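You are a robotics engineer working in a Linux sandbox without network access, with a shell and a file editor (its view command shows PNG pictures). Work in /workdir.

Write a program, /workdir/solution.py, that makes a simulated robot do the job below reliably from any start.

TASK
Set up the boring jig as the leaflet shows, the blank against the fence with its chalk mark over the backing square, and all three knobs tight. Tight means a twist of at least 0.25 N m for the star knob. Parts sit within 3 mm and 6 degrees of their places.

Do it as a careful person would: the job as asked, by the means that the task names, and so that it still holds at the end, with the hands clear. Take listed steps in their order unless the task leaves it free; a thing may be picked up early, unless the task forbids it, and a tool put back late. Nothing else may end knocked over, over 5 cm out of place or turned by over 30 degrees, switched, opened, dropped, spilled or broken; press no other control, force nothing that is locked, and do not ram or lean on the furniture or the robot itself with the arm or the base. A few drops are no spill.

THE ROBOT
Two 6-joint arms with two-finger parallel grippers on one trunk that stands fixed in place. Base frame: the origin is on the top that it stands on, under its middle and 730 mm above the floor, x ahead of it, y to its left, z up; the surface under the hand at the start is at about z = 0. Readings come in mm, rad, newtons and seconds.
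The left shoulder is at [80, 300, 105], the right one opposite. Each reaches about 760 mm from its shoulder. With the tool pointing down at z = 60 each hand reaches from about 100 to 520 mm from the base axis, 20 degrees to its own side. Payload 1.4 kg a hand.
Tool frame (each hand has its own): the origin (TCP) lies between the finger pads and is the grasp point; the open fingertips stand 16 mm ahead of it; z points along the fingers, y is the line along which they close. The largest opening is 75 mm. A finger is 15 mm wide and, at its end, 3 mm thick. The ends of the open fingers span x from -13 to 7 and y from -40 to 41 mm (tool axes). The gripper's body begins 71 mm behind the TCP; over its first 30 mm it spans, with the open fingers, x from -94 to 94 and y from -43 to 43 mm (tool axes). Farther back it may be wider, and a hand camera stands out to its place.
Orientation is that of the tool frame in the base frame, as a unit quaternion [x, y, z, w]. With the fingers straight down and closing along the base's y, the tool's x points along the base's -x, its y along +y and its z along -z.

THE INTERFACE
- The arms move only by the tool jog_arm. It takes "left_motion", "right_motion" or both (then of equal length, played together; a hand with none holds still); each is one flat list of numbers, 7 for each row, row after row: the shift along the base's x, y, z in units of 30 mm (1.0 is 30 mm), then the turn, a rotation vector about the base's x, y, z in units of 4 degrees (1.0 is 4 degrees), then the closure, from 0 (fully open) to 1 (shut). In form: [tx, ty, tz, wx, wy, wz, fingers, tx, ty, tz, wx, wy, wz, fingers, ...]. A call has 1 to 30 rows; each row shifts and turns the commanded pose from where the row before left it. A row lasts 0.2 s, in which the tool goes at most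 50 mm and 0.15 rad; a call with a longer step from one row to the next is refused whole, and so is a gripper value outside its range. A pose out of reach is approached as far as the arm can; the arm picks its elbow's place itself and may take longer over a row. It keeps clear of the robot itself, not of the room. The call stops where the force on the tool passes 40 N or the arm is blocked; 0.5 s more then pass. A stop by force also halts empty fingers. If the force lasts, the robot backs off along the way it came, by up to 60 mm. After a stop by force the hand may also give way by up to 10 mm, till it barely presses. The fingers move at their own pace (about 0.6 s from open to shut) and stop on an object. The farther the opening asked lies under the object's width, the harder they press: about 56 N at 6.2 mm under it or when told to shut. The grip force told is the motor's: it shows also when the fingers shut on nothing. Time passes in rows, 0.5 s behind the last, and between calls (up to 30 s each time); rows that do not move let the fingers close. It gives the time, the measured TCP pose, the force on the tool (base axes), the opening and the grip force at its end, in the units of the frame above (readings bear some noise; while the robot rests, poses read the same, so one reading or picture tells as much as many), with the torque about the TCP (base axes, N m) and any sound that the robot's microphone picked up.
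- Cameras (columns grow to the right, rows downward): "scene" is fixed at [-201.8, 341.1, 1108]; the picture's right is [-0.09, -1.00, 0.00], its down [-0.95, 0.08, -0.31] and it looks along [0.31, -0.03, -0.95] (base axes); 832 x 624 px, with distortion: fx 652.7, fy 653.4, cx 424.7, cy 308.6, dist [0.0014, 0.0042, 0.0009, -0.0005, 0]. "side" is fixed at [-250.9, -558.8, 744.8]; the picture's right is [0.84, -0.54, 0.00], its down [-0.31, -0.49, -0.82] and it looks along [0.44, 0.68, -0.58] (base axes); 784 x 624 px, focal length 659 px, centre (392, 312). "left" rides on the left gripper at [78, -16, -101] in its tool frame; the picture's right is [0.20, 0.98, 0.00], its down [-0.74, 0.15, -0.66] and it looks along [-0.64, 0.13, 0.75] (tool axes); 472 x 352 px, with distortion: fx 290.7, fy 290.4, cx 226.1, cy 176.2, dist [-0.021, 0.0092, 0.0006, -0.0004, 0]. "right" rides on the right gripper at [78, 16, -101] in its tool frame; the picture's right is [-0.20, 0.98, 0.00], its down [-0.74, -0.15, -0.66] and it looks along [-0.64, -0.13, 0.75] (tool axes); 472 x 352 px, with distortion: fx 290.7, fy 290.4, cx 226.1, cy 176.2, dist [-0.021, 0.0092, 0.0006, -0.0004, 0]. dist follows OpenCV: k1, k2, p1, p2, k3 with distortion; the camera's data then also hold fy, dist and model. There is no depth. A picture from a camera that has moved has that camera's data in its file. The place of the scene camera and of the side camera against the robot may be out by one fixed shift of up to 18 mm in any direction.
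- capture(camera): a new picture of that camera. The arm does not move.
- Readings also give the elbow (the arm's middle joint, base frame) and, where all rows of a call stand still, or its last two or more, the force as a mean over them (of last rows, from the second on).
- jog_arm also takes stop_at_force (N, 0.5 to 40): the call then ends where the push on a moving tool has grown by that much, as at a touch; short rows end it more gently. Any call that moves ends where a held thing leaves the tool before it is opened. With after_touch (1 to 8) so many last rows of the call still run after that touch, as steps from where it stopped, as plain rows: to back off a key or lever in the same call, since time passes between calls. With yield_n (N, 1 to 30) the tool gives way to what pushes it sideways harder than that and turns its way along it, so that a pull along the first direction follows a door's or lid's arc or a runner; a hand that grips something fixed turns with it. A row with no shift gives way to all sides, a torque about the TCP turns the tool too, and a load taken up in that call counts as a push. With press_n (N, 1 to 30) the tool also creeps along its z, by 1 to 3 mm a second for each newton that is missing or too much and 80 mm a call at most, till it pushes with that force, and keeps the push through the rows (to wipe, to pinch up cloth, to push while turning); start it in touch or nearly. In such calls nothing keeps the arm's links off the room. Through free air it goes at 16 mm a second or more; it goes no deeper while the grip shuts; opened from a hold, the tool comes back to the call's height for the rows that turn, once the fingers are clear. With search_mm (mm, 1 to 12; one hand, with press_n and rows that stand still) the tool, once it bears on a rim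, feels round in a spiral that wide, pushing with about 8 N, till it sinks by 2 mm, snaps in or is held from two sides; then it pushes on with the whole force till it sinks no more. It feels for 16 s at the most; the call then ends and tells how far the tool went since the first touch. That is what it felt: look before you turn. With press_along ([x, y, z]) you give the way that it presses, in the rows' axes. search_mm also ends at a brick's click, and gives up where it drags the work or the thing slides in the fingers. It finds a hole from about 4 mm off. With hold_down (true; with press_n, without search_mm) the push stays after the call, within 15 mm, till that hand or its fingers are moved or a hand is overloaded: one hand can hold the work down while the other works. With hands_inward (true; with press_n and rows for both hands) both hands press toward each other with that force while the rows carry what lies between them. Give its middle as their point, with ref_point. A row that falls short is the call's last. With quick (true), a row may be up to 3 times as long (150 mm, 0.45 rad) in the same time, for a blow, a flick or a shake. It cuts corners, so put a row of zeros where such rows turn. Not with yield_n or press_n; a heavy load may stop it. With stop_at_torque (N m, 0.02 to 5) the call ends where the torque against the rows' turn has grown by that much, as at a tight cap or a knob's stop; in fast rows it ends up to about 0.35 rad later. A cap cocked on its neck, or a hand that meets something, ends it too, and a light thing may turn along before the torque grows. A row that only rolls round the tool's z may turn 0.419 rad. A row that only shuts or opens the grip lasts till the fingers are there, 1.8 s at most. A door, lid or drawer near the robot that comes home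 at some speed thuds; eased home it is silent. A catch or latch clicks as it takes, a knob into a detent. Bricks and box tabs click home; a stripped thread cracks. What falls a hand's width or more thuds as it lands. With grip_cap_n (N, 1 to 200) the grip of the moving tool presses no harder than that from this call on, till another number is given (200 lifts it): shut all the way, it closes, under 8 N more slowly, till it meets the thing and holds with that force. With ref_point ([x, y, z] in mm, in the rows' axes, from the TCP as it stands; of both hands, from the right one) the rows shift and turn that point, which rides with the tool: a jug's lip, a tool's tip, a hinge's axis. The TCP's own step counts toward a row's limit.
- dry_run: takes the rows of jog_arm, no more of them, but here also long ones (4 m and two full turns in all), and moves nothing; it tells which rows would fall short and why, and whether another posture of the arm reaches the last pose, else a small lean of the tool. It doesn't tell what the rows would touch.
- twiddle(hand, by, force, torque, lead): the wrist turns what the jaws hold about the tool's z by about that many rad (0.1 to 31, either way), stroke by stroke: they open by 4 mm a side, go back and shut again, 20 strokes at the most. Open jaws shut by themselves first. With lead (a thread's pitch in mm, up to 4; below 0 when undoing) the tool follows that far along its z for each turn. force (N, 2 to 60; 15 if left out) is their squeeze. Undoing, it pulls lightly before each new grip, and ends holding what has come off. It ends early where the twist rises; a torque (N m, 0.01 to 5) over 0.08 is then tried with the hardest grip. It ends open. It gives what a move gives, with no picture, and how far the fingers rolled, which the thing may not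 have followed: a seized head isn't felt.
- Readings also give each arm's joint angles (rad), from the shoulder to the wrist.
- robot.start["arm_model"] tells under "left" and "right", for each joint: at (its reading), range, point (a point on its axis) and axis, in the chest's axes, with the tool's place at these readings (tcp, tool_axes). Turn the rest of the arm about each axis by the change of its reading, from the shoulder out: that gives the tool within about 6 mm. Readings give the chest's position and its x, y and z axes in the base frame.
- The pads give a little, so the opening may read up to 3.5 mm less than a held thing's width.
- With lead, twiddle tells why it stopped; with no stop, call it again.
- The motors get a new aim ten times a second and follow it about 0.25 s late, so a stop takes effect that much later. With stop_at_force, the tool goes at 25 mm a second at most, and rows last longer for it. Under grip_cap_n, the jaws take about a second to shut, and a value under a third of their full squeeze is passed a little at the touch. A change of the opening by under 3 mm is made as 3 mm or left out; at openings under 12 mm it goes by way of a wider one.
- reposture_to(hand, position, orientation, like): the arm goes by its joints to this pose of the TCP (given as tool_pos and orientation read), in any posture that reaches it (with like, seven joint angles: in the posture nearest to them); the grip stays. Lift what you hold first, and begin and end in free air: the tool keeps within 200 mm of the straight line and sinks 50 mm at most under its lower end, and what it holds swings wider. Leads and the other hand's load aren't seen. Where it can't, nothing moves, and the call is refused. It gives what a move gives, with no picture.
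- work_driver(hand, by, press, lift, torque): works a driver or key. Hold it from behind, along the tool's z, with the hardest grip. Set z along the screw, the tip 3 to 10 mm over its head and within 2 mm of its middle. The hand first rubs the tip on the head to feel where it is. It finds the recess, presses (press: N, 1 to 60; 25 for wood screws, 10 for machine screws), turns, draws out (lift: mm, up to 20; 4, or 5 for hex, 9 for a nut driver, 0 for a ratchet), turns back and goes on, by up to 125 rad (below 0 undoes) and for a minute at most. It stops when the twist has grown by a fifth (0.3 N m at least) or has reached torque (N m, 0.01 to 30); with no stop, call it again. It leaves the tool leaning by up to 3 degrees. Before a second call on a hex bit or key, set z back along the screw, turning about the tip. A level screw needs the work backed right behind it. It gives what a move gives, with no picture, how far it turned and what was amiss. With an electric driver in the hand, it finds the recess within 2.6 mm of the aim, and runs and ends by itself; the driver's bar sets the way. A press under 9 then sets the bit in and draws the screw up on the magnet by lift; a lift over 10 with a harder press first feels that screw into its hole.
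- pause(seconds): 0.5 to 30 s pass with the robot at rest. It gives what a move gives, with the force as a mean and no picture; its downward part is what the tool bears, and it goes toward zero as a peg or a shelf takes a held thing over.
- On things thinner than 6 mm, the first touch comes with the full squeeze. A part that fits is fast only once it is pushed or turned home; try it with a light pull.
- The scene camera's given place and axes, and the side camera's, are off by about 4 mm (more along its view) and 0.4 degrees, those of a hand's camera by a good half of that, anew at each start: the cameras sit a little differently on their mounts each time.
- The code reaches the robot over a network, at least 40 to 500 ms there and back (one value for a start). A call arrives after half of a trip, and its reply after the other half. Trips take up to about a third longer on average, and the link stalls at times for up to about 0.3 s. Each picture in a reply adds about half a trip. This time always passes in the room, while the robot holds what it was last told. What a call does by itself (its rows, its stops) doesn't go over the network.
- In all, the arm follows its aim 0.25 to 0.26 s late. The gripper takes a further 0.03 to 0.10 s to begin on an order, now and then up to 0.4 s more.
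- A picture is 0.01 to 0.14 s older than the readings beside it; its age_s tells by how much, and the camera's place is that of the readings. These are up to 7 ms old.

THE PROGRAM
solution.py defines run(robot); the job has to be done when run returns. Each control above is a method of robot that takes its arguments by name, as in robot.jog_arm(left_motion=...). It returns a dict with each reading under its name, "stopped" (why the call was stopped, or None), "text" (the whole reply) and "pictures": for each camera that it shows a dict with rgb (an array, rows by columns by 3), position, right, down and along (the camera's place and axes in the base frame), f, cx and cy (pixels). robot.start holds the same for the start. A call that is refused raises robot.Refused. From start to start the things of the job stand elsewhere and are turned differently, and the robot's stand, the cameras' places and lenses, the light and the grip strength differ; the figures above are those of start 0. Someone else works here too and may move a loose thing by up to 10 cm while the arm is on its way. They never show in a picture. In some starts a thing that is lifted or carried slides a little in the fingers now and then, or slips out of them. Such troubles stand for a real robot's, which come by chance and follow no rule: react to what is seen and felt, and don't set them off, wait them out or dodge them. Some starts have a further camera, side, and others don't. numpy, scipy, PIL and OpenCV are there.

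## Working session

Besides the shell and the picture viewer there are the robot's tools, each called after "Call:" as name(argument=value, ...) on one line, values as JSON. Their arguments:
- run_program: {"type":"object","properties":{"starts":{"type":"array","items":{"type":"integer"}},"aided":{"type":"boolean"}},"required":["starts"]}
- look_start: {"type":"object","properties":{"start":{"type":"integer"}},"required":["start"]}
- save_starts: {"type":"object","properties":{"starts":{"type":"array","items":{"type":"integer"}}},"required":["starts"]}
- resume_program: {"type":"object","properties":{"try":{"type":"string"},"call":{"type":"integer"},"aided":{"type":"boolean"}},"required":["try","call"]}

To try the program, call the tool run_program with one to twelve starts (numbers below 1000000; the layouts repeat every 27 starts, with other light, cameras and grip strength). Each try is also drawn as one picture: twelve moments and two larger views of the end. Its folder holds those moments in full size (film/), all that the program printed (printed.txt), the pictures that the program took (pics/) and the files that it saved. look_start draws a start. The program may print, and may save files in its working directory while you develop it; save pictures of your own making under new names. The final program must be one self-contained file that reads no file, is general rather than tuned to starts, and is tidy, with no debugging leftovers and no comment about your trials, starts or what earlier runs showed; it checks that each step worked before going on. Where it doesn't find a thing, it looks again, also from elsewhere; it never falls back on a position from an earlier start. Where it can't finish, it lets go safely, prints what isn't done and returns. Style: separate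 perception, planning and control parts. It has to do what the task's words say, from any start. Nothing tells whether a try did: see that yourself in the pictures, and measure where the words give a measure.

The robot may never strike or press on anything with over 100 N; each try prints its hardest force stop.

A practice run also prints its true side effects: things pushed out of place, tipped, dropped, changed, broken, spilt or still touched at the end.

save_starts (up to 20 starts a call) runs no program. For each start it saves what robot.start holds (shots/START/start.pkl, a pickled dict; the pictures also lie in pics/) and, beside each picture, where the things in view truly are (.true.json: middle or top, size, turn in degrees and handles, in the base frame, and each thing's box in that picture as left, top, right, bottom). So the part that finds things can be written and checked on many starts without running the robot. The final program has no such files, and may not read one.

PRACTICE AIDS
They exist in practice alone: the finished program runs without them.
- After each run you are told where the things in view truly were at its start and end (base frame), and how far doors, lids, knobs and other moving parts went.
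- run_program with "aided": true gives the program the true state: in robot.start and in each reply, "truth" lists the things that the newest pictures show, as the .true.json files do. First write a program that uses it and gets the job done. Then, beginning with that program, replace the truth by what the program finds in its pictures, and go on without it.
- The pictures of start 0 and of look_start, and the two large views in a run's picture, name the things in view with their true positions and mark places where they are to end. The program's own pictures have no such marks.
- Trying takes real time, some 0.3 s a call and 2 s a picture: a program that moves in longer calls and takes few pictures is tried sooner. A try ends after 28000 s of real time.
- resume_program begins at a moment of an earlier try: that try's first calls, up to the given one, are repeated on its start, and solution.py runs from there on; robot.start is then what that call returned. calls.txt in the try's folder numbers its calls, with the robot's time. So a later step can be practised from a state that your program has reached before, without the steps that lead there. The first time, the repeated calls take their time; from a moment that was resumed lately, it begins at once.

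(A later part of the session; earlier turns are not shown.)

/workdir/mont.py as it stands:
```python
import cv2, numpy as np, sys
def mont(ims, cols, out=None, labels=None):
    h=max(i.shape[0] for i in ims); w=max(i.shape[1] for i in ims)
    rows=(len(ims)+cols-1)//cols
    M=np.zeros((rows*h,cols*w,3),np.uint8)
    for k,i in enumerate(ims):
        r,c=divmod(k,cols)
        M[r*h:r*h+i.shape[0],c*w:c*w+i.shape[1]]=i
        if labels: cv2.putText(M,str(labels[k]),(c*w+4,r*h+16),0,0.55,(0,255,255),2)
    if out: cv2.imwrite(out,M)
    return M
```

```bash
cd /workdir && ls -la && cat kin.py && cat vis.py
```

```text
total 46316
drwxr-xr-x  7 agent agent     4096 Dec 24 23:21 .
drwxr-xr-x 22 root  root      4096 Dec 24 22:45 ..
-rw-r--r--  1 agent agent 47229190 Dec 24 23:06 cal1.pkl
-rw-r--r--  1 agent agent     2177 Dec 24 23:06 cal1.py
-rw-r--r--  1 agent agent   102864 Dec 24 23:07 cal2.pkl
-rw-r--r--  1 agent agent     1520 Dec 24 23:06 cal2.py
-rw-r--r--  1 agent agent     1904 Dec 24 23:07 cal3.py
-rw-r--r--  1 agent agent     2049 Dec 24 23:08 cal4.py
-rw-r--r--  1 agent agent     1877 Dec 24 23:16 col1.py
-rw-r--r--  1 agent agent     1526 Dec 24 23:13 fin1.py
-rw-r--r--  1 agent agent     3396 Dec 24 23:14 fin2.py
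-rw-r--r--  1 agent agent      818 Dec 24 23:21 gr1.py
-rw-r--r--  1 agent agent     3781 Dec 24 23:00 kin.py
-rw-r--r--  1 agent agent      454 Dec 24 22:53 mont.py
drwxr-xr-x  2 agent agent     4096 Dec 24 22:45 pics
drwxr-xr-x  9 agent agent     4096 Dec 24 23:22 runs
drwxr-xr-x 42 agent agent     4096 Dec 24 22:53 shots
-rw-r--r--  1 agent agent     4839 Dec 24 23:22 solution.py
drwxr-xr-x  3 agent agent     4096 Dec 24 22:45 start0
-rw-r--r--  1 agent agent      902 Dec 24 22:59 t1.py
drwxr-xr-x  2 agent agent     4096 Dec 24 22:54 v
-rw-r--r--  1 agent agent     3950 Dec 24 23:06 vis.py
import numpy as np, pickle, time
from scipy.spatial.transform import Rotation as Rot
def rot(v): return Rot.from_rotvec(v).as_matrix()
def rotvec(R): return Rot.from_matrix(R).as_rotvec()
def rx(a): c,s=np.cos(a),np.sin(a); return np.array([[1,0,0],[0,c,-s],[0,s,c]])
def ry(a): c,s=np.cos(a),np.sin(a); return np.array([[c,0,s],[0,1,0],[-s,0,c]])
def rz(a): c,s=np.cos(a),np.sin(a); return np.array([[c,-s,0],[s,c,0],[0,0,1]])
def pose(R=None,p=(0,0,0)):
    T=np.eye(4)
    if R is not None: T[:3,:3]=R
    T[:3,3]=p; return T
DOWN=np.diag([-1.,1,-1])
LO=np.array([-2.583,-1.535,0.035,-1.535,0.035,-2.059]); HI=np.array([3.019,2.059,3.054,1.535,3.106,2.059])
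def fk(q,sg,frames=False):
    """sg=+1 left, -1 right; q: six joints"""
    T=pose(rz(-sg*q[0]),(60,300*sg,105)); F=[T]
    T=T@pose(ry(q[1]),(20,0,0)); F.append(T)
    T=T@pose(ry(q[2]),(0,0,264)); F.append(T)
    T=T@pose(ry(q[3]),(-60,0,245)); F.append(T)
    T=T@pose(rx(-sg*(q[4]-np.pi/2)),(0,0,74)); F.append(T)
    T=T@pose(rz(-sg*q[5])); F.append(T)
    T=T@pose(None,(44,0,166.3))
    return (T,F) if frames else T
def ik(T,sg):
    R=T[:3,:3]; W=T[:3,3]-R@[44,0,166.3]-[60,300*sg,105]
    az=np.arctan2(W[1],W[0]); Rl=rz(-az)@R; z=Rl[:,2]
    phi=np.arctan2(z[0],z[2])%(2*np.pi); lean=-np.arcsin(np.clip(z[1],-1,1))
    Rr=rx(-lean)@ry(-phi)@Rl; roll=np.arctan2(Rr[1,0],Rr[0,0])
    r=np.hypot(W[0],W[1])-20-74*np.sin(phi); h=W[2]-74*np.cos(phi)
    L2=np.hypot(60,245); c=(r*r+h*h-264**2-L2**2)/(2*264*L2)
    if abs(c)>=1: return None
    e=np.arccos(c); s=np.arctan2(r,h)-np.arctan2(L2*np.sin(e),264+L2*np.cos(e)); e+=np.arctan2(60,245)
    return np.array([-sg*az,s,e,phi-s-e,np.pi/2-sg*lean,-sg*roll])
def margin(q): return -1 if q is None else min((q-LO).min(),(HI-q).min())
def ori(yaw,pitch=0,roll=0): return rz(np.radians(yaw))@ry(-np.radians(pitch))@rx(np.radians(roll))@DOWN
class Arm:
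    def __init__(s,robot,side):
        s.r=robot; s.side=side; s.sg=1 if side=='left' else -1; s.g=0.; s.take(robot.start); s.cmd=s.T.copy()
    def take(s,r):
        s.last=r; s.T=pose(Rot.from_quat(r[s.side+'_orientation']).as_matrix(),r[s.side+'_tool_pos'])
        s.q=np.delete(r[s.side+'_joint angles'],2); s.F=np.array(r[s.side+'_contact_force'])
        extra=[l for l in r['text'].split('\n') if not l.startswith(('time','left','right','chest'))]
        if extra or r['stopped']: print('   !',r['stopped'],extra)
    def rows(s,Ts,**k):
        rows=[]; c=s.cmd
        for T in Ts:
            rows+=list((T[:3,3]-c[:3,3])/30)+list(np.degrees(rotvec(T[:3,:3]@c[:3,:3].T))/4)+[s.g]; c=T
        r=s.r.jog_arm(**{s.side+'_motion':[float(x) for x in rows]},**k); s.take(r); s.cmd=c.copy()
        if r['stopped'] or np.linalg.norm(s.T[:3,3]-c[:3,3])>20: s.cmd=s.T.copy(); return False
        return True
    def line(s,T,step=25,**k):
        d=T[:3,3]-s.cmd[:3,3]; w=rotvec(T[:3,:3]@s.cmd[:3,:3].T)
        n=int(max(1,np.ceil(np.linalg.norm(d)/step),np.ceil(np.linalg.norm(w)/.12)))
        return s.rows([pose(rot(w*i/n)@s.cmd[:3,:3],s.cmd[:3,3]+d*i/n) for i in range(1,n+1)],**k)
    def joint(s,T):
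        q0=ik(s.cmd,s.sg); q1=ik(T,s.sg)
        if margin(q1)<0.02: return False
        n=1
        while True:
            Ts=[fk(q0+(q1-q0)*i/n,s.sg) for i in range(n+1)]
            if all(np.linalg.norm(a[:3,3]-b[:3,3])<35 and np.linalg.norm(rotvec(a[:3,:3]@b[:3,:3].T))<.14 for a,b in zip(Ts,Ts[1:])): break
            n+=1
        Ts=Ts[1:]
        for i in range(0,n,30):
            if not s.rows(Ts[i:i+30]): return False
        return True
    def shot(s,cam=None):
        c=s.r.capture(camera=cam or s.side)
        return dict(c['pictures'][cam or s.side],T=s.T.copy(),q=s.q.copy(),cmd=s.cmd.copy(),F=s.F.copy(),side=s.side,opening=s.last[s.side+'_opening'],truth=c.get('truth'))
import cv2
from kin import *
inv=np.linalg.inv
def apply(T,P): return P@T[:3,:3].T+T[:3,3]
class View:
    def __init__(s,c):
        s.c=c; s.rgb=c['rgb']; s.h,s.w=s.rgb.shape[:2]
        s.f=np.array([c['f'],c.get('fy',c['f'])]); s.c0=np.array([c['cx'],c['cy']]); s.k=c.get('dist',np.zeros(5))
        s.T=pose(Rot.from_matrix(np.array([c['right'],c['down'],c['along']]).T).as_matrix(),c['position'])
        s.im=cv2.GaussianBlur(np.sqrt(s.rgb.astype(np.float32)/255),(0,0),.7)
        s.mask=np.zeros((s.h,s.w),np.uint8)
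    def proj(s,X):
        z=np.maximum(X[...,2],1); x=X[...,0]/z; y=X[...,1]/z; k=s.k
        r2=np.minimum(x*x+y*y,2); g=1+k[0]*r2+k[1]*r2*r2
        return np.stack([x*g+2*k[2]*x*y+k[3]*(r2+2*x*x),y*g+k[2]*(r2+2*y*y)+2*k[3]*x*y],-1)*s.f+s.c0
    def free(s,uv):
        u=np.round(uv[...,0]).astype(int); v=np.round(uv[...,1]).astype(int)
        ok=(u>=2)&(v>=2)&(u<s.w-2)&(v<s.h-2)
        return ok&(s.mask[np.clip(v,0,s.h-1),np.clip(u,0,s.w-1)]==0)
    def sample(s,uv,im=None):
        uv=uv.astype(np.float32); return cv2.remap(s.im if im is None else im,uv[...,0],uv[...,1],cv2.INTER_LINEAR,borderMode=cv2.BORDER_REPLICATE)
def seg(a,b,step=2.5,n=None):
    a=np.array(a,float); b=np.array(b,float); L=np.linalg.norm(b-a); n=n or max(1,int(L/step))
    t=(np.arange(n)+.5)/n
    return np.hstack([a+t[:,None]*(b-a),np.tile((b-a)/L,(n,1))])
def circ(c,r,n=20):
    t=np.arange(n)*2*np.pi/n; return np.stack([c[0]+r*np.cos(t),c[1]+r*np.sin(t),np.full(n,c[2]),-np.sin(t),np.cos(t),0*t],1)
def find_edges(v,uv,n,R):
    t=np.stack([-n[:,1],n[:,0]],1); d=np.arange(-R-1,R+1.01,.5)
    pr=sum(v.sample(uv[:,None]+d[None,:,None]*n[:,None]+o*t[:,None]) for o in (-1.2,0,1.2))/3
    g=np.linalg.norm(pr[:,2:]-pr[:,:-2],axis=2); d=d[1:-1]
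    peak=(g[:,1:-1]>=g[:,2:])&(g[:,1:-1]>g[:,:-2])&v.free(uv[:,None]+d[None,1:-1,None]*n[:,None])
    sc=np.where(peak,g[:,1:-1]*np.exp(-.5*(d[1:-1]/(.7*R))**2),0); i=sc.argmax(1)+1; r=np.arange(len(uv))
    a,b,c=g[r,i-1],g[r,i],g[r,i+1]
    return d[i]+.25*(a-c)/np.minimum(a-2*b+c,-1e-6),np.where(sc.max(1)>0,b,0)
def project_edges(v,T,E):
    X=apply(T,E[:,:3]); uv=v.proj(X); t=v.proj(X+.2*E[:,3:6]@T[:3,:3].T)-uv
    t/=np.linalg.norm(t,axis=1)[:,None]+1e-9
    return X,uv,np.stack([t[:,1],-t[:,0]],1)
def fit(v,model,T,radii=(8,5,3,2,2),sig=(.2,.2,.2,30,30,30)):
    T0=T.copy(); W=np.diag(1/np.array(sig)**2)
    for R in radii:
        E=model(inv(T)[:3,3]); X,uv,n=project_edges(v,T,E); ok=v.free(uv)&(X[:,2]>20); idx=np.nonzero(ok)[0]
        E,uv,n=E[ok],uv[ok],n[ok]; d,g=find_edges(v,uv,n,R); tgt=uv+d[:,None]*n; w0=g**2/(g**2+.02**2)
        for it in range(3):
            X=apply(T,E[:,:3]); r=((tgt-v.proj(X))*n).sum(1)
            a=np.hstack([n*v.f/X[:,2:],-(n*v.f*X[:,:2]).sum(1,keepdims=True)/X[:,2:]**2])@T[:3,:3]
            J=np.hstack([np.cross(E[:,:3],a),a]); w=w0/(1+(r/(.25*R))**2)**2
            D=inv(T0)@T; e=np.r_[rotvec(D[:3,:3]),D[:3,3]]
            H=J.T@(J*w[:,None]); x=np.linalg.solve(H+W,J.T@(w*r)-W@e); T=T@pose(rot(x[:3]),x[3:])
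    return dict(T=T,H=H,idx=idx,tgt=tgt,n=n,w=w,r=r,uv=uv,score=w.mean())
def shift_search(v,model,T,R=40):
    E=model(inv(T)[:3,3]); X,uv,n=project_edges(v,T,E); ok=v.free(uv); uv,n=uv[ok],n[ok]
    b=cv2.GaussianBlur(v.im,(0,0),1.5); gx=cv2.Sobel(b,-1,1,0).sum(2); gy=cv2.Sobel(b,-1,0,1).sum(2)
    m=np.hypot(gx,gy)+.3; G=np.dstack([gx/m,gy/m])*(v.mask==0)[...,None]; G=G.astype(np.float32)
    S=np.stack(np.meshgrid(np.arange(-R,R+1,2),np.arange(-R,R+1,2)),-1).reshape(-1,2)
    sc=(np.abs((v.sample(uv[None]+S[:,None],G)*n).sum(2))).mean(1); s=S[sc.argmax()]/v.f
    return pose(rot([-s[1],s[0],0]))@T
def draw(v,model,T,z=1.3):
    im=cv2.resize(v.rgb[...,::-1],None,fx=z,fy=z,interpolation=cv2.INTER_CUBIC)
    E=model(inv(T)[:3,3]); X,uv,n=project_edges(v,T,E)
    for p in uv[v.free(uv)]: cv2.circle(im,tuple(np.round(((p+.5)*z-.5)*16).astype(int).tolist()),12,(0,255,0),-1,cv2.LINE_AA,4)
    return im
```

```bash
cd /workdir && cat cal1.py && cat cal4.py && cat fin2.py && cat solution.py | tail -60
```

```text
from vis import *
from mont import mont
import sys
G=dict(h1=-105.5,h2=-71.2,h3=80.4,h4=115,hy=10,hr=6.25,px=-30,py=10,pw=25.8,nw=13,nl=43,ex=35,ey=-69,ew=18.8,el=12.8,sx=116,sy=53,cx=35,cy=-35,sr=4,sh=49,ch=49,bw=90)
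def base_model(G):
    g=type('g',(),G)
    def poly(P,ns): return [seg((*P[i],0),(*P[(i+1)%len(P)],0),n=ns[i%len(ns)]) for i in range(len(P))]
    E=poly([(-150,-g.bw),(150,-g.bw),(150,g.bw),(-150,g.bw)],[60,36])
    a,b,c=g.pw,g.nw,g.nl
    E+=poly(np.array([(-a,-a),(-b,-a),(-b,-c),(b,-c),(b,-a),(a,-a),(a,a),(b,a),(b,c),(-b,c),(-b,a),(-a,a)])+[g.px,g.py],[4,5,8,5,4,18])
    E+=poly(np.array([(-1,-1),(1,-1),(1,1),(-1,1)])*[g.ew,g.el]+[g.ex,g.ey],[12,8])
    E+=[circ((x,g.hy,0),g.hr) for x in (g.h1,g.h2,g.h3,g.h4)]
    E=np.vstack(E)
    def model(eye):
        S=[E]
        for x,y,h in ((-g.sx,g.sy,g.sh),(g.sx,g.sy,g.sh),(g.cx,g.cy,g.ch)):
            d=eye[:2]-[x,y]; L=np.linalg.norm(d); an=np.arctan2(d[1],d[0]); al=np.arccos(min(1,g.sr/L))
            for sgn in (-1,1):
                p=np.array([x,y])+g.sr*np.array([np.cos(an+sgn*al),np.sin(an+sgn*al)]); S.append(seg((*p,2),(*p,h-3),n=10))
            t=an+np.pi+np.linspace(-1,1,7); S.append(np.stack([x+3.5*np.cos(t),y+3.5*np.sin(t),0*t+h,-np.sin(t),np.cos(t),0*t],1))
        return np.vstack(S)
    return model
if __name__=='__main__':
  out={}
  for run in ('005_start12','005_start39'):
    C=pickle.load(open('runs/%s/caps.pkl'%run,'rb'))
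    med=np.percentile(np.array([c['rgb'].astype(np.float32)[...,0] for c in C]),90,axis=0)
    mask=cv2.dilate((med<np.percentile(med,70)*.6).astype(np.uint8),np.ones((7,7),np.uint8))
    B=pose(rz(-np.pi/2),(278,250,32)); m=base_model(G); ims=[]; res=[]
    for c in C:
        v=View(c); v.mask=mask; T=inv(v.T)@B
        T=shift_search(v,m,T); r=fit(v,m,T,(10,8,6,4,3,2,2)); res.append((c,mask,r))
        D=B@inv(r['T']); ims.append(draw(v,m,r['T'],1))
        if len(res)<12: print(round(r['score'],2),len(r['w']),np.round(np.degrees(rotvec(D[:3,:3]@v.T[:3,:3].T)),2),np.round(D[:3,3]-v.T[:3,3],1))
    print(np.round([r['score'] for _,_,r in res],2))
    out[run]=res
  mont(ims[:12],4,'v/a.png'); pickle.dump(out,open('cal1.pkl','wb'))
exec(open('cal3.py').read().split('B=pose')[0])
for R in (O[:45],O[45:]):
    prev=None
    for o in R:
        o['qq']=ik(o['T'],1); o['dir']=np.zeros(6) if prev is None else o['qq']-prev; prev=o['qq']
    R=[o for o in R[1:] if o['score']>.55]
    for o in R: o['g']=grav(o['qq']); o['X']=inv(o['T'])@o['Tc']; o['L']=np.linalg.cholesky(inv(inv(o['H'])*.3**2+np.diag([.001]*3+[.2]*3)**2)).T
    def res(x,mode,raw=False):
        out=[]; B=pose(rz(-np.pi/2),np.array([278,250,36])+x[30:33]*100)
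        for o in R:
            q=o['qq']+x[:6]+x[12:18]*(o['g']-[0,4,5.3,0,0,0])*[0,1,1,1,1,0]
            if mode>0: q=q+x[18:24]*np.tanh(o['dir']/.02)
            if mode>1: q=q+x[24:30]*np.tanh(o['g']/.05)*[0,0,0,1,1,0]
            Tc=fk(q,1)@o['X']@pose(rot(x[6:9]),x[9:12]); D=inv(o['B'])@inv(Tc)@B
            e=np.r_[rotvec(D[:3,:3]),D[:3,3]]
            if raw:
                Tt=B@inv(o['B'])@inv(o['X']@pose(rot(x[6:9]),x[9:12])); out.append(np.r_[np.degrees(ik(Tt,1)-q),Tt[:3,3]-fk(q,1)[:3,3]])
            else: out.append(o['L']@e)
        return np.array(out) if raw else np.r_[np.concatenate(out),x[:6]/.05,x[6:9]/.004,x[9:12]/2,x[12:]/.05]
    for mode in range(3):
        s=least_squares(res,np.zeros(33),args=(mode,),x_scale='jac'); x=s.x
        print(mode,round(s.cost),'off',np.degrees(x[:6]),'he',np.degrees(x[6:9]),x[9:12],'B',x[30:]*100,'\n   c',np.degrees(x[12:18]),'dir',np.degrees(x[18:24]),'gsign',np.degrees(x[24:30]),'\n   rms',res(x,mode,True).std(0))
    x[18:24]=0; r=res(x,2,True)
r=np.array(r); d=np.degrees([o['dir'] for o in R]); qq=np.degrees([o['qq'] for o in R])
import cv2
im=np.full((400,1800,3),255,np.uint8)
for j in range(6):
    for row,xx in enumerate((np.tanh(d[:,j]/10),(qq[:,j]-qq[:,j].mean())/np.ptp(qq[:,j])*1.6)):
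        cv2.rectangle(im,(j*300,row*200),(j*300+299,row*200+199),(0,0,0)); cv2.line(im,(j*300,row*200+100),(j*300+299,row*200+100),(200,200,200))
        for a,b in zip(xx,r[:,j]): cv2.circle(im,(int(j*300+150+a*140),int(row*200+100-b*120)),3,(255,0,0),-1)
cv2.imwrite('v/a.png',im)
from vis import *
from mont import mont
np.set_printoptions(linewidth=200,suppress=True,precision=2)
C=pickle.load(open('runs/006_start12/caps.pkl','rb'))
groups=[]
for side in ('left','right'):
    groups.append([(View(c),inv(c['T'])@View(c).T,c['opening'],1 if side=='left' else -1) for c in C[:10] if c['side']==side])
for s in range(40):
    d=pickle.load(open('shots/%d/start.pkl'%s,'rb'))
    for side in ('left','right'):
        v=View(d['pictures'][side]); T=pose(Rot.from_quat(d[side+'_orientation']).as_matrix(),d[side+'_tool_pos'])
        groups.append([(v,inv(T)@v.T,d[side+'_opening'],1 if side=='left' else -1)])
one=np.array([(8,.4,16.5),(8.3,2.3,16),(8.7,7.3,-10),(9,23,-51),(-4.5,.5,17),(-43,1,-33)],float)
G0=np.array([one,one]); G=G0.copy()
def model(G,op,sg):
    S=[]
    for k,s in enumerate((-sg,sg)):   # k=0: finger on the camera's side
        P=G[k]*[1,s,1]+[0,s*op/2,0]
        def part(a,b,n,lo=.12,hi=.88): S.append(seg(P[a]+(P[b]-P[a])*lo,P[a]+(P[b]-P[a])*hi,n=n))
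        part(1,2,12); part(2,3,20); part(0,1,3,.3,.7)
        if k==1 or op>55: part(4,5,20,.06,.8); part(0,4,6,.25,.8)
    return np.vstack(S)
Ds=[np.eye(4) for g in groups]
for it in range(10):
    A=np.eye(36)*.3**2/2**2; b=(G0-G).ravel()*.3**2/2**2; sc=[]
    for gi,g in enumerate(groups):
        Js=[];Jg=[];rs=[]
        for v,X,op,sg in g:
            T=inv(X)@Ds[gi]; E=model(G,op,sg)
            if it==0 and len(g)==1:
                Ds[gi]=X@fit(v,lambda e:E,T,(12,9,6),(.004/.3,)*3+(2/.3,)*3)['T']; T=inv(X)@Ds[gi]
            _,uv,n=project_edges(v,T,E); R=8 if it<2 else 4 if it<5 else 2.5
            d,gr=find_edges(v,uv,n,R); w=np.sqrt(gr**2/(gr**2+.03**2)/(1+(d/(.25*R))**2)**2)*v.free(uv); sc.append((w**2).mean())
            f=lambda G,T:(v.proj(apply(T,model(G,op,sg)[:,:3]))*n).sum(1); f0=f(G,T)
            Jg.append(np.stack([(f(G+e.reshape(G.shape),T)-f0)/.01 for e in np.eye(36)*.01],1)*w[:,None])
            Js.append(np.stack([(f(G,T@pose(rot(e[:3]),e[3:]))-f0)/1e-4 for e in np.eye(6)*1e-4],1)*w[:,None]); rs.append(d*w)
        Js=np.vstack(Js);Jg=np.vstack(Jg);rs=np.concatenate(rs); X=g[0][1]
        # prior is on the camera's own shift/turn
        pr=lambda D:(lambda M:np.r_[rotvec(M[:3,:3])/.004,M[:3,3]/2.]*.3)(inv(X)@D@X)
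        p0=pr(Ds[gi]); Jp=np.stack([(pr(Ds[gi]@pose(rot(e[:3]),e[3:]))-p0)/1e-4 for e in np.eye(6)*1e-4],1)
        Js=np.vstack([Js,Jp]); Jg=np.vstack([Jg,np.zeros((6,36))]); rs=np.r_[rs,-p0]
        x=np.linalg.lstsq(Js,rs,rcond=None)[0]; Ds[gi]=Ds[gi]@pose(rot(x[:3]),x[3:]); g[0][0].keep=(Js,Jg)
        Q=np.linalg.qr(Js)[0]; Jq=Jg-Q@(Q.T@Jg); A+=Jq.T@Jq; b+=Jq.T@rs
    dx=np.linalg.solve(A,b); G=G+dx.reshape(G.shape)
    for gi,g in enumerate(groups):
        Js,Jg=g[0][0].keep; x=np.linalg.lstsq(Js,-Jg@dx,rcond=None)[0]; Ds[gi]=Ds[gi]@pose(rot(x[:3]),x[3:])
    print(it,np.mean(sc),np.min(sc))
print(G)
he=np.array([(lambda M:np.r_[np.degrees(rotvec(M[:3,:3])),M[:3,3]])(inv(g[0][1])@inv(D)@g[0][1]) for g,D in zip(groups,Ds)])
print(he[0],he[2+24],he[2+78],he.mean(0),he.std(0))
Xt=np.array([(inv(D)@g[0][1])[:3,3]*[1,g[0][3],1] for g,D in zip(groups,Ds)]); Xg=np.array([g[0][1][:3,3]*[1,g[0][3],1] for g in groups])
print('true cam',Xt.mean(0),Xt.std(0),'given',Xg.mean(0),Xg.std(0))
mont([draw(v,lambda e:model(G,op,sg),inv(X)@Ds[gi],1.3) for gi in (0,1,5,20,33,50) for v,X,op,sg in groups[gi][-2:][:1]],3,'v/a.png')
    Rr=rx(-lean)@ry(-phi)@Rl; roll=np.arctan2(Rr[1,0],Rr[0,0])
    r=np.hypot(W[0],W[1])-20-74*np.sin(phi); h=W[2]-74*np.cos(phi)
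    L2=np.hypot(60,245); c=(r*r+h*h-264**2-L2**2)/(2*264*L2)
    if abs(c)>=1: return None
    e=np.arccos(c); s=np.arctan2(r,h)-np.arctan2(L2*np.sin(e),264+L2*np.cos(e)); e+=np.arctan2(60,245)
    return np.array([-sg*az,s,e,phi-s-e,np.pi/2-sg*lean,-sg*roll])
def margin(q): return -1 if q is None else min((q-LO).min(),(HI-q).min())
def ori(yaw,pitch=0,roll=0): return rz(np.radians(yaw))@ry(-np.radians(pitch))@rx(np.radians(roll))@DOWN
class Arm:
    def __init__(s,robot,side):
        s.r=robot; s.side=side; s.sg=1 if side=='left' else -1; s.g=0.; s.take(robot.start); s.cmd=s.T.copy()
    def take(s,r):
        s.last=r; s.T=pose(Rot.from_quat(r[s.side+'_orientation']).as_matrix(),r[s.side+'_tool_pos'])
        s.q=np.delete(r[s.side+'_joint angles'],2); s.F=np.array(r[s.side+'_contact_force'])
        extra=[l for l in r['text'].split('\n') if not l.startswith(('time','left','right','chest'))]
        if extra or r['stopped']: print('   !',r['stopped'],extra)
    def rows(s,Ts,**k):
        rows=[]; c=s.cmd
        for T in Ts:
            rows+=list((T[:3,3]-c[:3,3])/30)+list(np.degrees(rotvec(T[:3,:3]@c[:3,:3].T))/4)+[s.g]; c=T
        r=s.r.jog_arm(**{s.side+'_motion':[float(x) for x in rows]},**k); s.take(r); s.cmd=c.copy()
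        if r['stopped'] or np.linalg.norm(s.T[:3,3]-c[:3,3])>20: s.cmd=s.T.copy(); return False
        return True
    def line(s,T,step=25,**k):
        d=T[:3,3]-s.cmd[:3,3]; w=rotvec(T[:3,:3]@s.cmd[:3,:3].T)
        n=int(max(1,np.ceil(np.linalg.norm(d)/step),np.ceil(np.linalg.norm(w)/.12)))
        return s.rows([pose(rot(w*i/n)@s.cmd[:3,:3],s.cmd[:3,3]+d*i/n) for i in range(1,n+1)],**k)
    def joint(s,T):
        q0=ik(s.cmd,s.sg); q1=ik(T,s.sg)
        if margin(q1)<0.02: return False
        n=1
        while True:
            Ts=[fk(q0+(q1-q0)*i/n,s.sg) for i in range(n+1)]
            if all(np.linalg.norm(a[:3,3]-b[:3,3])<35 and np.linalg.norm(rotvec(a[:3,:3]@b[:3,:3].T))<.14 for a,b in zip(Ts,Ts[1:])): break
            n+=1
        Ts=Ts[1:]
        for i in range(0,n,30):
            if not s.rows(Ts[i:i+30]): return False
        return True
    def shot(s,cam=None):
        c=s.r.capture(camera=cam or s.side)
        return dict(c['pictures'][cam or s.side],T=s.T.copy(),q=s.q.copy(),cmd=s.cmd.copy(),F=s.F.copy(),side=s.side,opening=s.last[s.side+'_opening'],truth=c.get('truth'))
def run(robot):
    log=open('log.txt','w'); np.set_printoptions(linewidth=200,suppress=True,precision=1)
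    L=Arm(robot,'left')
    p=np.array([330,200,135.]); R=ori(-10)
    L.joint(pose(R,p))
    def rep(tag): print(tag,L.T[:3,3]-L.cmd[:3,3],np.degrees(rotvec(L.T[:3,:3]@L.cmd[:3,:3].T)),L.F,file=log)
    for i in range(5): L.rows([L.cmd]); rep('still')
    for i in range(3): L.rows([L.cmd]*8); rep('still8')
    for i in range(8): L.rows([pose(R,L.cmd[:3,3]-[0,0,2])]); rep('down2')
    for step in (8,2,.8):
        for i in range(4):
            L.line(pose(R,p)); L.line(pose(R,p-[0,0,16]),step=step); rep('down16/%s'%step)
    for i in range(4):
        L.line(pose(R,p)); L.line(pose(R,p-[0,0,16]),step=2,stop_at_force=30); rep('down16f')
    for i in range(6): L.rows([pose(R,L.cmd[:3,3]+[0,.5,0])]); rep('y.5')
    for i in range(6): L.rows([pose(R,L.cmd[:3,3]+[.5,0,0])]); rep('x.5')
    for i in range(5):
        c=L.cmd[:3,3].copy(); L.rows([pose(R,c+(-1)**k*np.array([1,1,1])*a) for k,a in enumerate((4,3,2.2,1.5,1,.5,0))]); rep('dither')
```

View /workdir/start0/pics/000_scene.png

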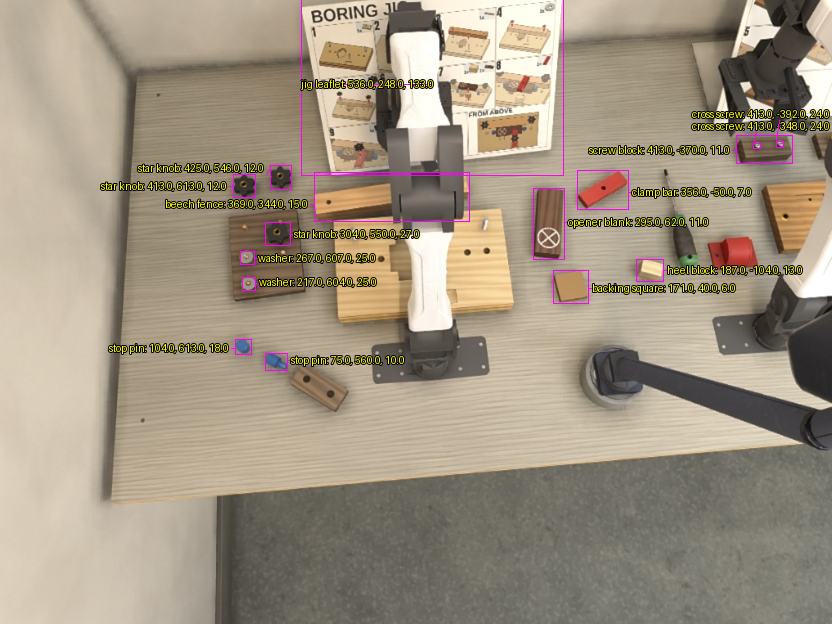

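```bash
cd /workdir && python3 -c "
import json
d=json.load(open('shots/0/pics/000_scene.true.json'))
print(type(d))
for t in (d if isinstance(d,list) else d.get('things',d)): print(t)
"; ls runs runs/004_start24 runs/004_start24/pics | head -60; cat runs/004_start24/printed.txt | cut -c1-1500 | head -20; cat cal3.py
```

```text
<class 'dict'>
{'name': 'backing square', 'centre': [171.0, 40.0, 6.0], 'size': [50.0, 50.0, 12.0], 'yaw': -85.0, 'tilt': 0, 'foot_top_z': [0.0, 12.0], 'box': [553, 270, 588, 303]}
{'name': 'beech fence', 'centre': [369.0, 344.0, 15.0], 'size': [280.0, 40.0, 30.0], 'yaw': -85.0, 'tilt': 0, 'foot_top_z': [0.0, 30.0], 'box': [314, 172, 469, 221]}
{'name': 'washer', 'centre': [267.0, 607.0, 25.0], 'size': [24.0, 23.0, 3.0], 'yaw': -86.0, 'tilt': 0, 'foot_top_z': [23.0, 26.0], 'box': [240, 251, 254, 264]}
{'name': 'stop pin', 'centre': [104.0, 613.0, 18.0], 'size': [20.0, 20.0, 36.0], 'yaw': -111.0, 'tilt': 0, 'foot_top_z': [0.0, 36.0], 'box': [235, 339, 251, 354]}
{'name': 'washer', 'centre': [217.0, 604.0, 25.0], 'size': [24.0, 23.0, 3.0], 'yaw': -86.0, 'tilt': 0, 'foot_top_z': [23.0, 26.0], 'box': [242, 277, 255, 290]}
{'name': 'stop pin', 'centre': [75.0, 560.0, 10.0], 'size': [20.0, 20.0, 36.0], 'yaw': 146.0, 'tilt': 90, 'foot_top_z': [-4.0, 24.0], 'box': [265, 353, 287, 370]}
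{'name': 'opener blank', 'centre': [295.0, 62.0, 11.0], 'size': [130.0, 46.0, 22.0], 'yaw': -11.0, 'tilt': 0, 'foot_top_z': [0.0, 22.0], 'box': [533, 188, 564, 259]}
{'name': 'heel block', 'centre': [187.0, -104.0, 13.0], 'size': [36.0, 24.0, 26.0], 'yaw': 69.0, 'tilt': 0, 'foot_top_z': [0.0, 26.0], 'box': [636, 259, 663, 281]}
{'name': 'clamp bar', 'centre': [356.0, -50.0, 7.0], 'size': [28.0, 94.0, 14.0], 'yaw': 27.0, 'tilt': 0, 'foot_top_z': [0.0, 14.0], 'box': [577, 170, 628, 209]}
{'name': 'star knob', 'centre': [413.0, 613.0, 12.0], 'size': [42.0, 38.0, 24.0], 'yaw': -4.0, 'tilt': 0, 'foot_top_z': [0.0, 24.0], 'box': [233, 174, 255, 197]}
{'name': 'star knob', 'centre': [425.0, 546.0, 12.0], 'size': [42.0, 38.0, 24.0], 'yaw': -1.0, 'tilt': 0, 'foot_top_z': [0.0, 24.0], 'box': [270, 165, 291, 189]}
{'name': 'star knob', 'centre': [304.0, 550.0, 27.0], 'size': [42.0, 38.0, 24.0], 'yaw': 74.0, 'tilt': 0, 'foot_top_z': [15.0, 39.0], 'box': [265, 222, 290, 245]}
{'name': 'cross screw', 'centre': [413.0, -348.0, 24.0], 'size': [11.0, 11.0, 15.0], 'yaw': -90.0, 'tilt': 0, 'foot_top_z': [16.0, 31.0], 'box': [753, 143, 760, 148]}
{'name': 'screw block', 'centre': [413.0, -370.0, 11.0], 'size': [90.0, 40.0, 22.0], 'yaw': -90.0, 'tilt': 0, 'foot_top_z': [0.0, 22.0], 'box': [736, 135, 792, 163]}
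{'name': 'cross screw', 'centre': [413.0, -392.0, 24.0], 'size': [11.0, 11.0, 15.0], 'yaw': -90.0, 'tilt': 0, 'foot_top_z': [16.0, 31.0], 'box': [776, 141, 783, 147]}
{'name': 'jig leaflet', 'centre': [536.0, 248.0, 133.0], 'size': [420.0, 193.0, 265.0], 'yaw': -87.0, 'tilt': 0, 'foot_top_z': [0.0, 265.0], 'box': [301, -12, 563, 175]}
runs:
003_start1
004_start24
005_start12
005_start39
006_start12
007_start12
008_start12

runs/004_start24:
calls.txt
caps.pkl
film
film.png
pics
printed.txt
solution.py

runs/004_start24/pics:
000_left.json
000_left.png
000_right.json
000_right.png
000_scene.json
000_scene.png
000_side.json
000_side.png
003_left.json
003_left.png
006_left.json
006_left.png
008_left.json
008_left.png
010_left.json
010_left.png
013_left.json
013_left.png
015_left.json
015_left.png
017_left.json
017_left.png
020_left.json
020_left.png
022_left.json
022_left.png
024_left.json
024_left.png
027_left.json
027_left.png
029_left.json
029_left.png
031_left.json
031_left.png
033_left.json
033_left.png
036_left.json
036_left.png
038_left.json
038_left.png
042_left.json
['Refused', 'start']
go [340 300 170] err [ 1.  -2.  -1.3] [0.  0.  0.1] F [3.0, -0.6, 1.2] None [] 1.5
time: 1.5
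left_tool_pos: [341.0, 298.0, 168.7]
left_orientation: [-0.001, 1.0, 0.0, 0.0]
left_contact_force: [3.0, -0.6, 1.2]
left_torque: [-0.04, -0.03, 0.02]
left_opening: 75.1
left_grip_force: 0.0
left_joint angles: [0.005, 0.218, 0.0, 1.408, 1.515, 1.571, 0.007]
left_elbow: [137.1, 300.1, 363.0]
right_tool_pos: [397.7, -296.8, 118.2]
right_orientation: [-0.001, 1.0, 0.002, -0.019]
right_contact_force: [-0.1, 0.7, 0.1]
right_torque: [0.0, -0.04, 0.05]
right_opening: 75.1
right_grip_force: 0.0
right_joint angles: [0.007, 0.466, 0.0, 1.283, 1.429, 1.567, 0.005]
right_elbow: [199.0, -299.2, 341.1]
left joints allow a turn about the tool's z of: [2.094, -2.094]
from kin import *
from scipy.optimize import least_squares
inv=np.linalg.inv
np.set_printoptions(linewidth=200,suppress=True,precision=2)
O=pickle.load(open('cal2.pkl','rb'))
AX=[2,1,1,1,0,2]
def grav(q,sg=1):
    T,F=fk(q,sg,True)
    ms=[(1,[0,0,132],1.2),(2,[-45,0,130],1.0),(3,[0,0,50],.4),(4,[0,0,10],.4),(5,[10,0,80],.8)]
    sgn=[-sg,1,1,1,-sg,-sg]; tau=np.zeros(6)
    for j in range(6):
        for l,c,m in ms:
            if l>=j: tau[j]+=sgn[j]*F[j][:3,AX[j]]@np.cross((F[l]@np.r_[c,1])[:3]-F[j][:3,3],[0,0,-9.81*m])/1000
    return tau
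B=pose(rz(-np.pi/2),(278,250,36))
for R in (O[:45],O[45:]):
    R=[o for o in R if o['score']>.55]
    for o in R: o['qq']=ik(o['T'],1); o['g']=grav(o['qq']); o['X']=inv(o['T'])@o['Tc']; o['L']=np.linalg.cholesky(inv(inv(o['H'])*.3**2+np.diag([.001]*3+[.2]*3)**2)).T
    def res(x,mode,raw=False):
        out=[]
        for o in R:
            q=o['qq']+x[:6]
            if mode>0: q=q+x[12:18]*o['g']
            if mode>1: q=q+x[18:24]*np.tanh(o['g']/.05)
            if mode>2: q=q+x[24:30]*(o['qq']-[0,0,1.5,1.3,1.57,0])
            Tc=fk(q,1)@o['X']@pose(rot(x[6:9]),x[9:12]); D=inv(o['B'])@inv(Tc)@B
            e=np.r_[rotvec(D[:3,:3]),D[:3,3]]
            if raw:
                Tt=B@inv(o['B'])@inv(o['X']@pose(rot(x[6:9]),x[9:12])); out.append(np.r_[np.degrees(ik(Tt,1)-q),Tt[:3,3]-fk(q,1)[:3,3]])
            else: out.append(o['L']@e)
        return np.array(out) if raw else np.r_[np.concatenate(out),x[:6]/.05,x[6:9]/.004,x[9:12]/2,x[12:]/.05]
    for mode in range(4):
        s=least_squares(res,np.zeros(30),args=(mode,),x_scale='jac'); x=s.x
        print(mode,round(s.cost),'off',np.degrees(x[:6]),'he',np.degrees(x[6:9]),x[9:12],'\n   c',np.degrees(x[12:18]),'bl',np.degrees(x[18:24]),'lin',np.degrees(x[24:]),'\n   rms',res(x,mode,True).std(0))
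    print(np.array([o['g'] for o in R]).mean(0),np.array([o['g'] for o in R]).std(0))
```

```bash
cd /workdir && python3 -c "
import pickle,cv2,numpy as np
C=pickle.load(open('runs/004_start24/caps.pkl','rb'))
print(len(C))
from mont import mont
mont([cv2.resize(c['rgb'][...,::-1],None,fx=1.4,fy=1.4,interpolation=cv2.INTER_CUBIC) for c in C[:6]],3,'v/a.png')
"
```

```text
25
```

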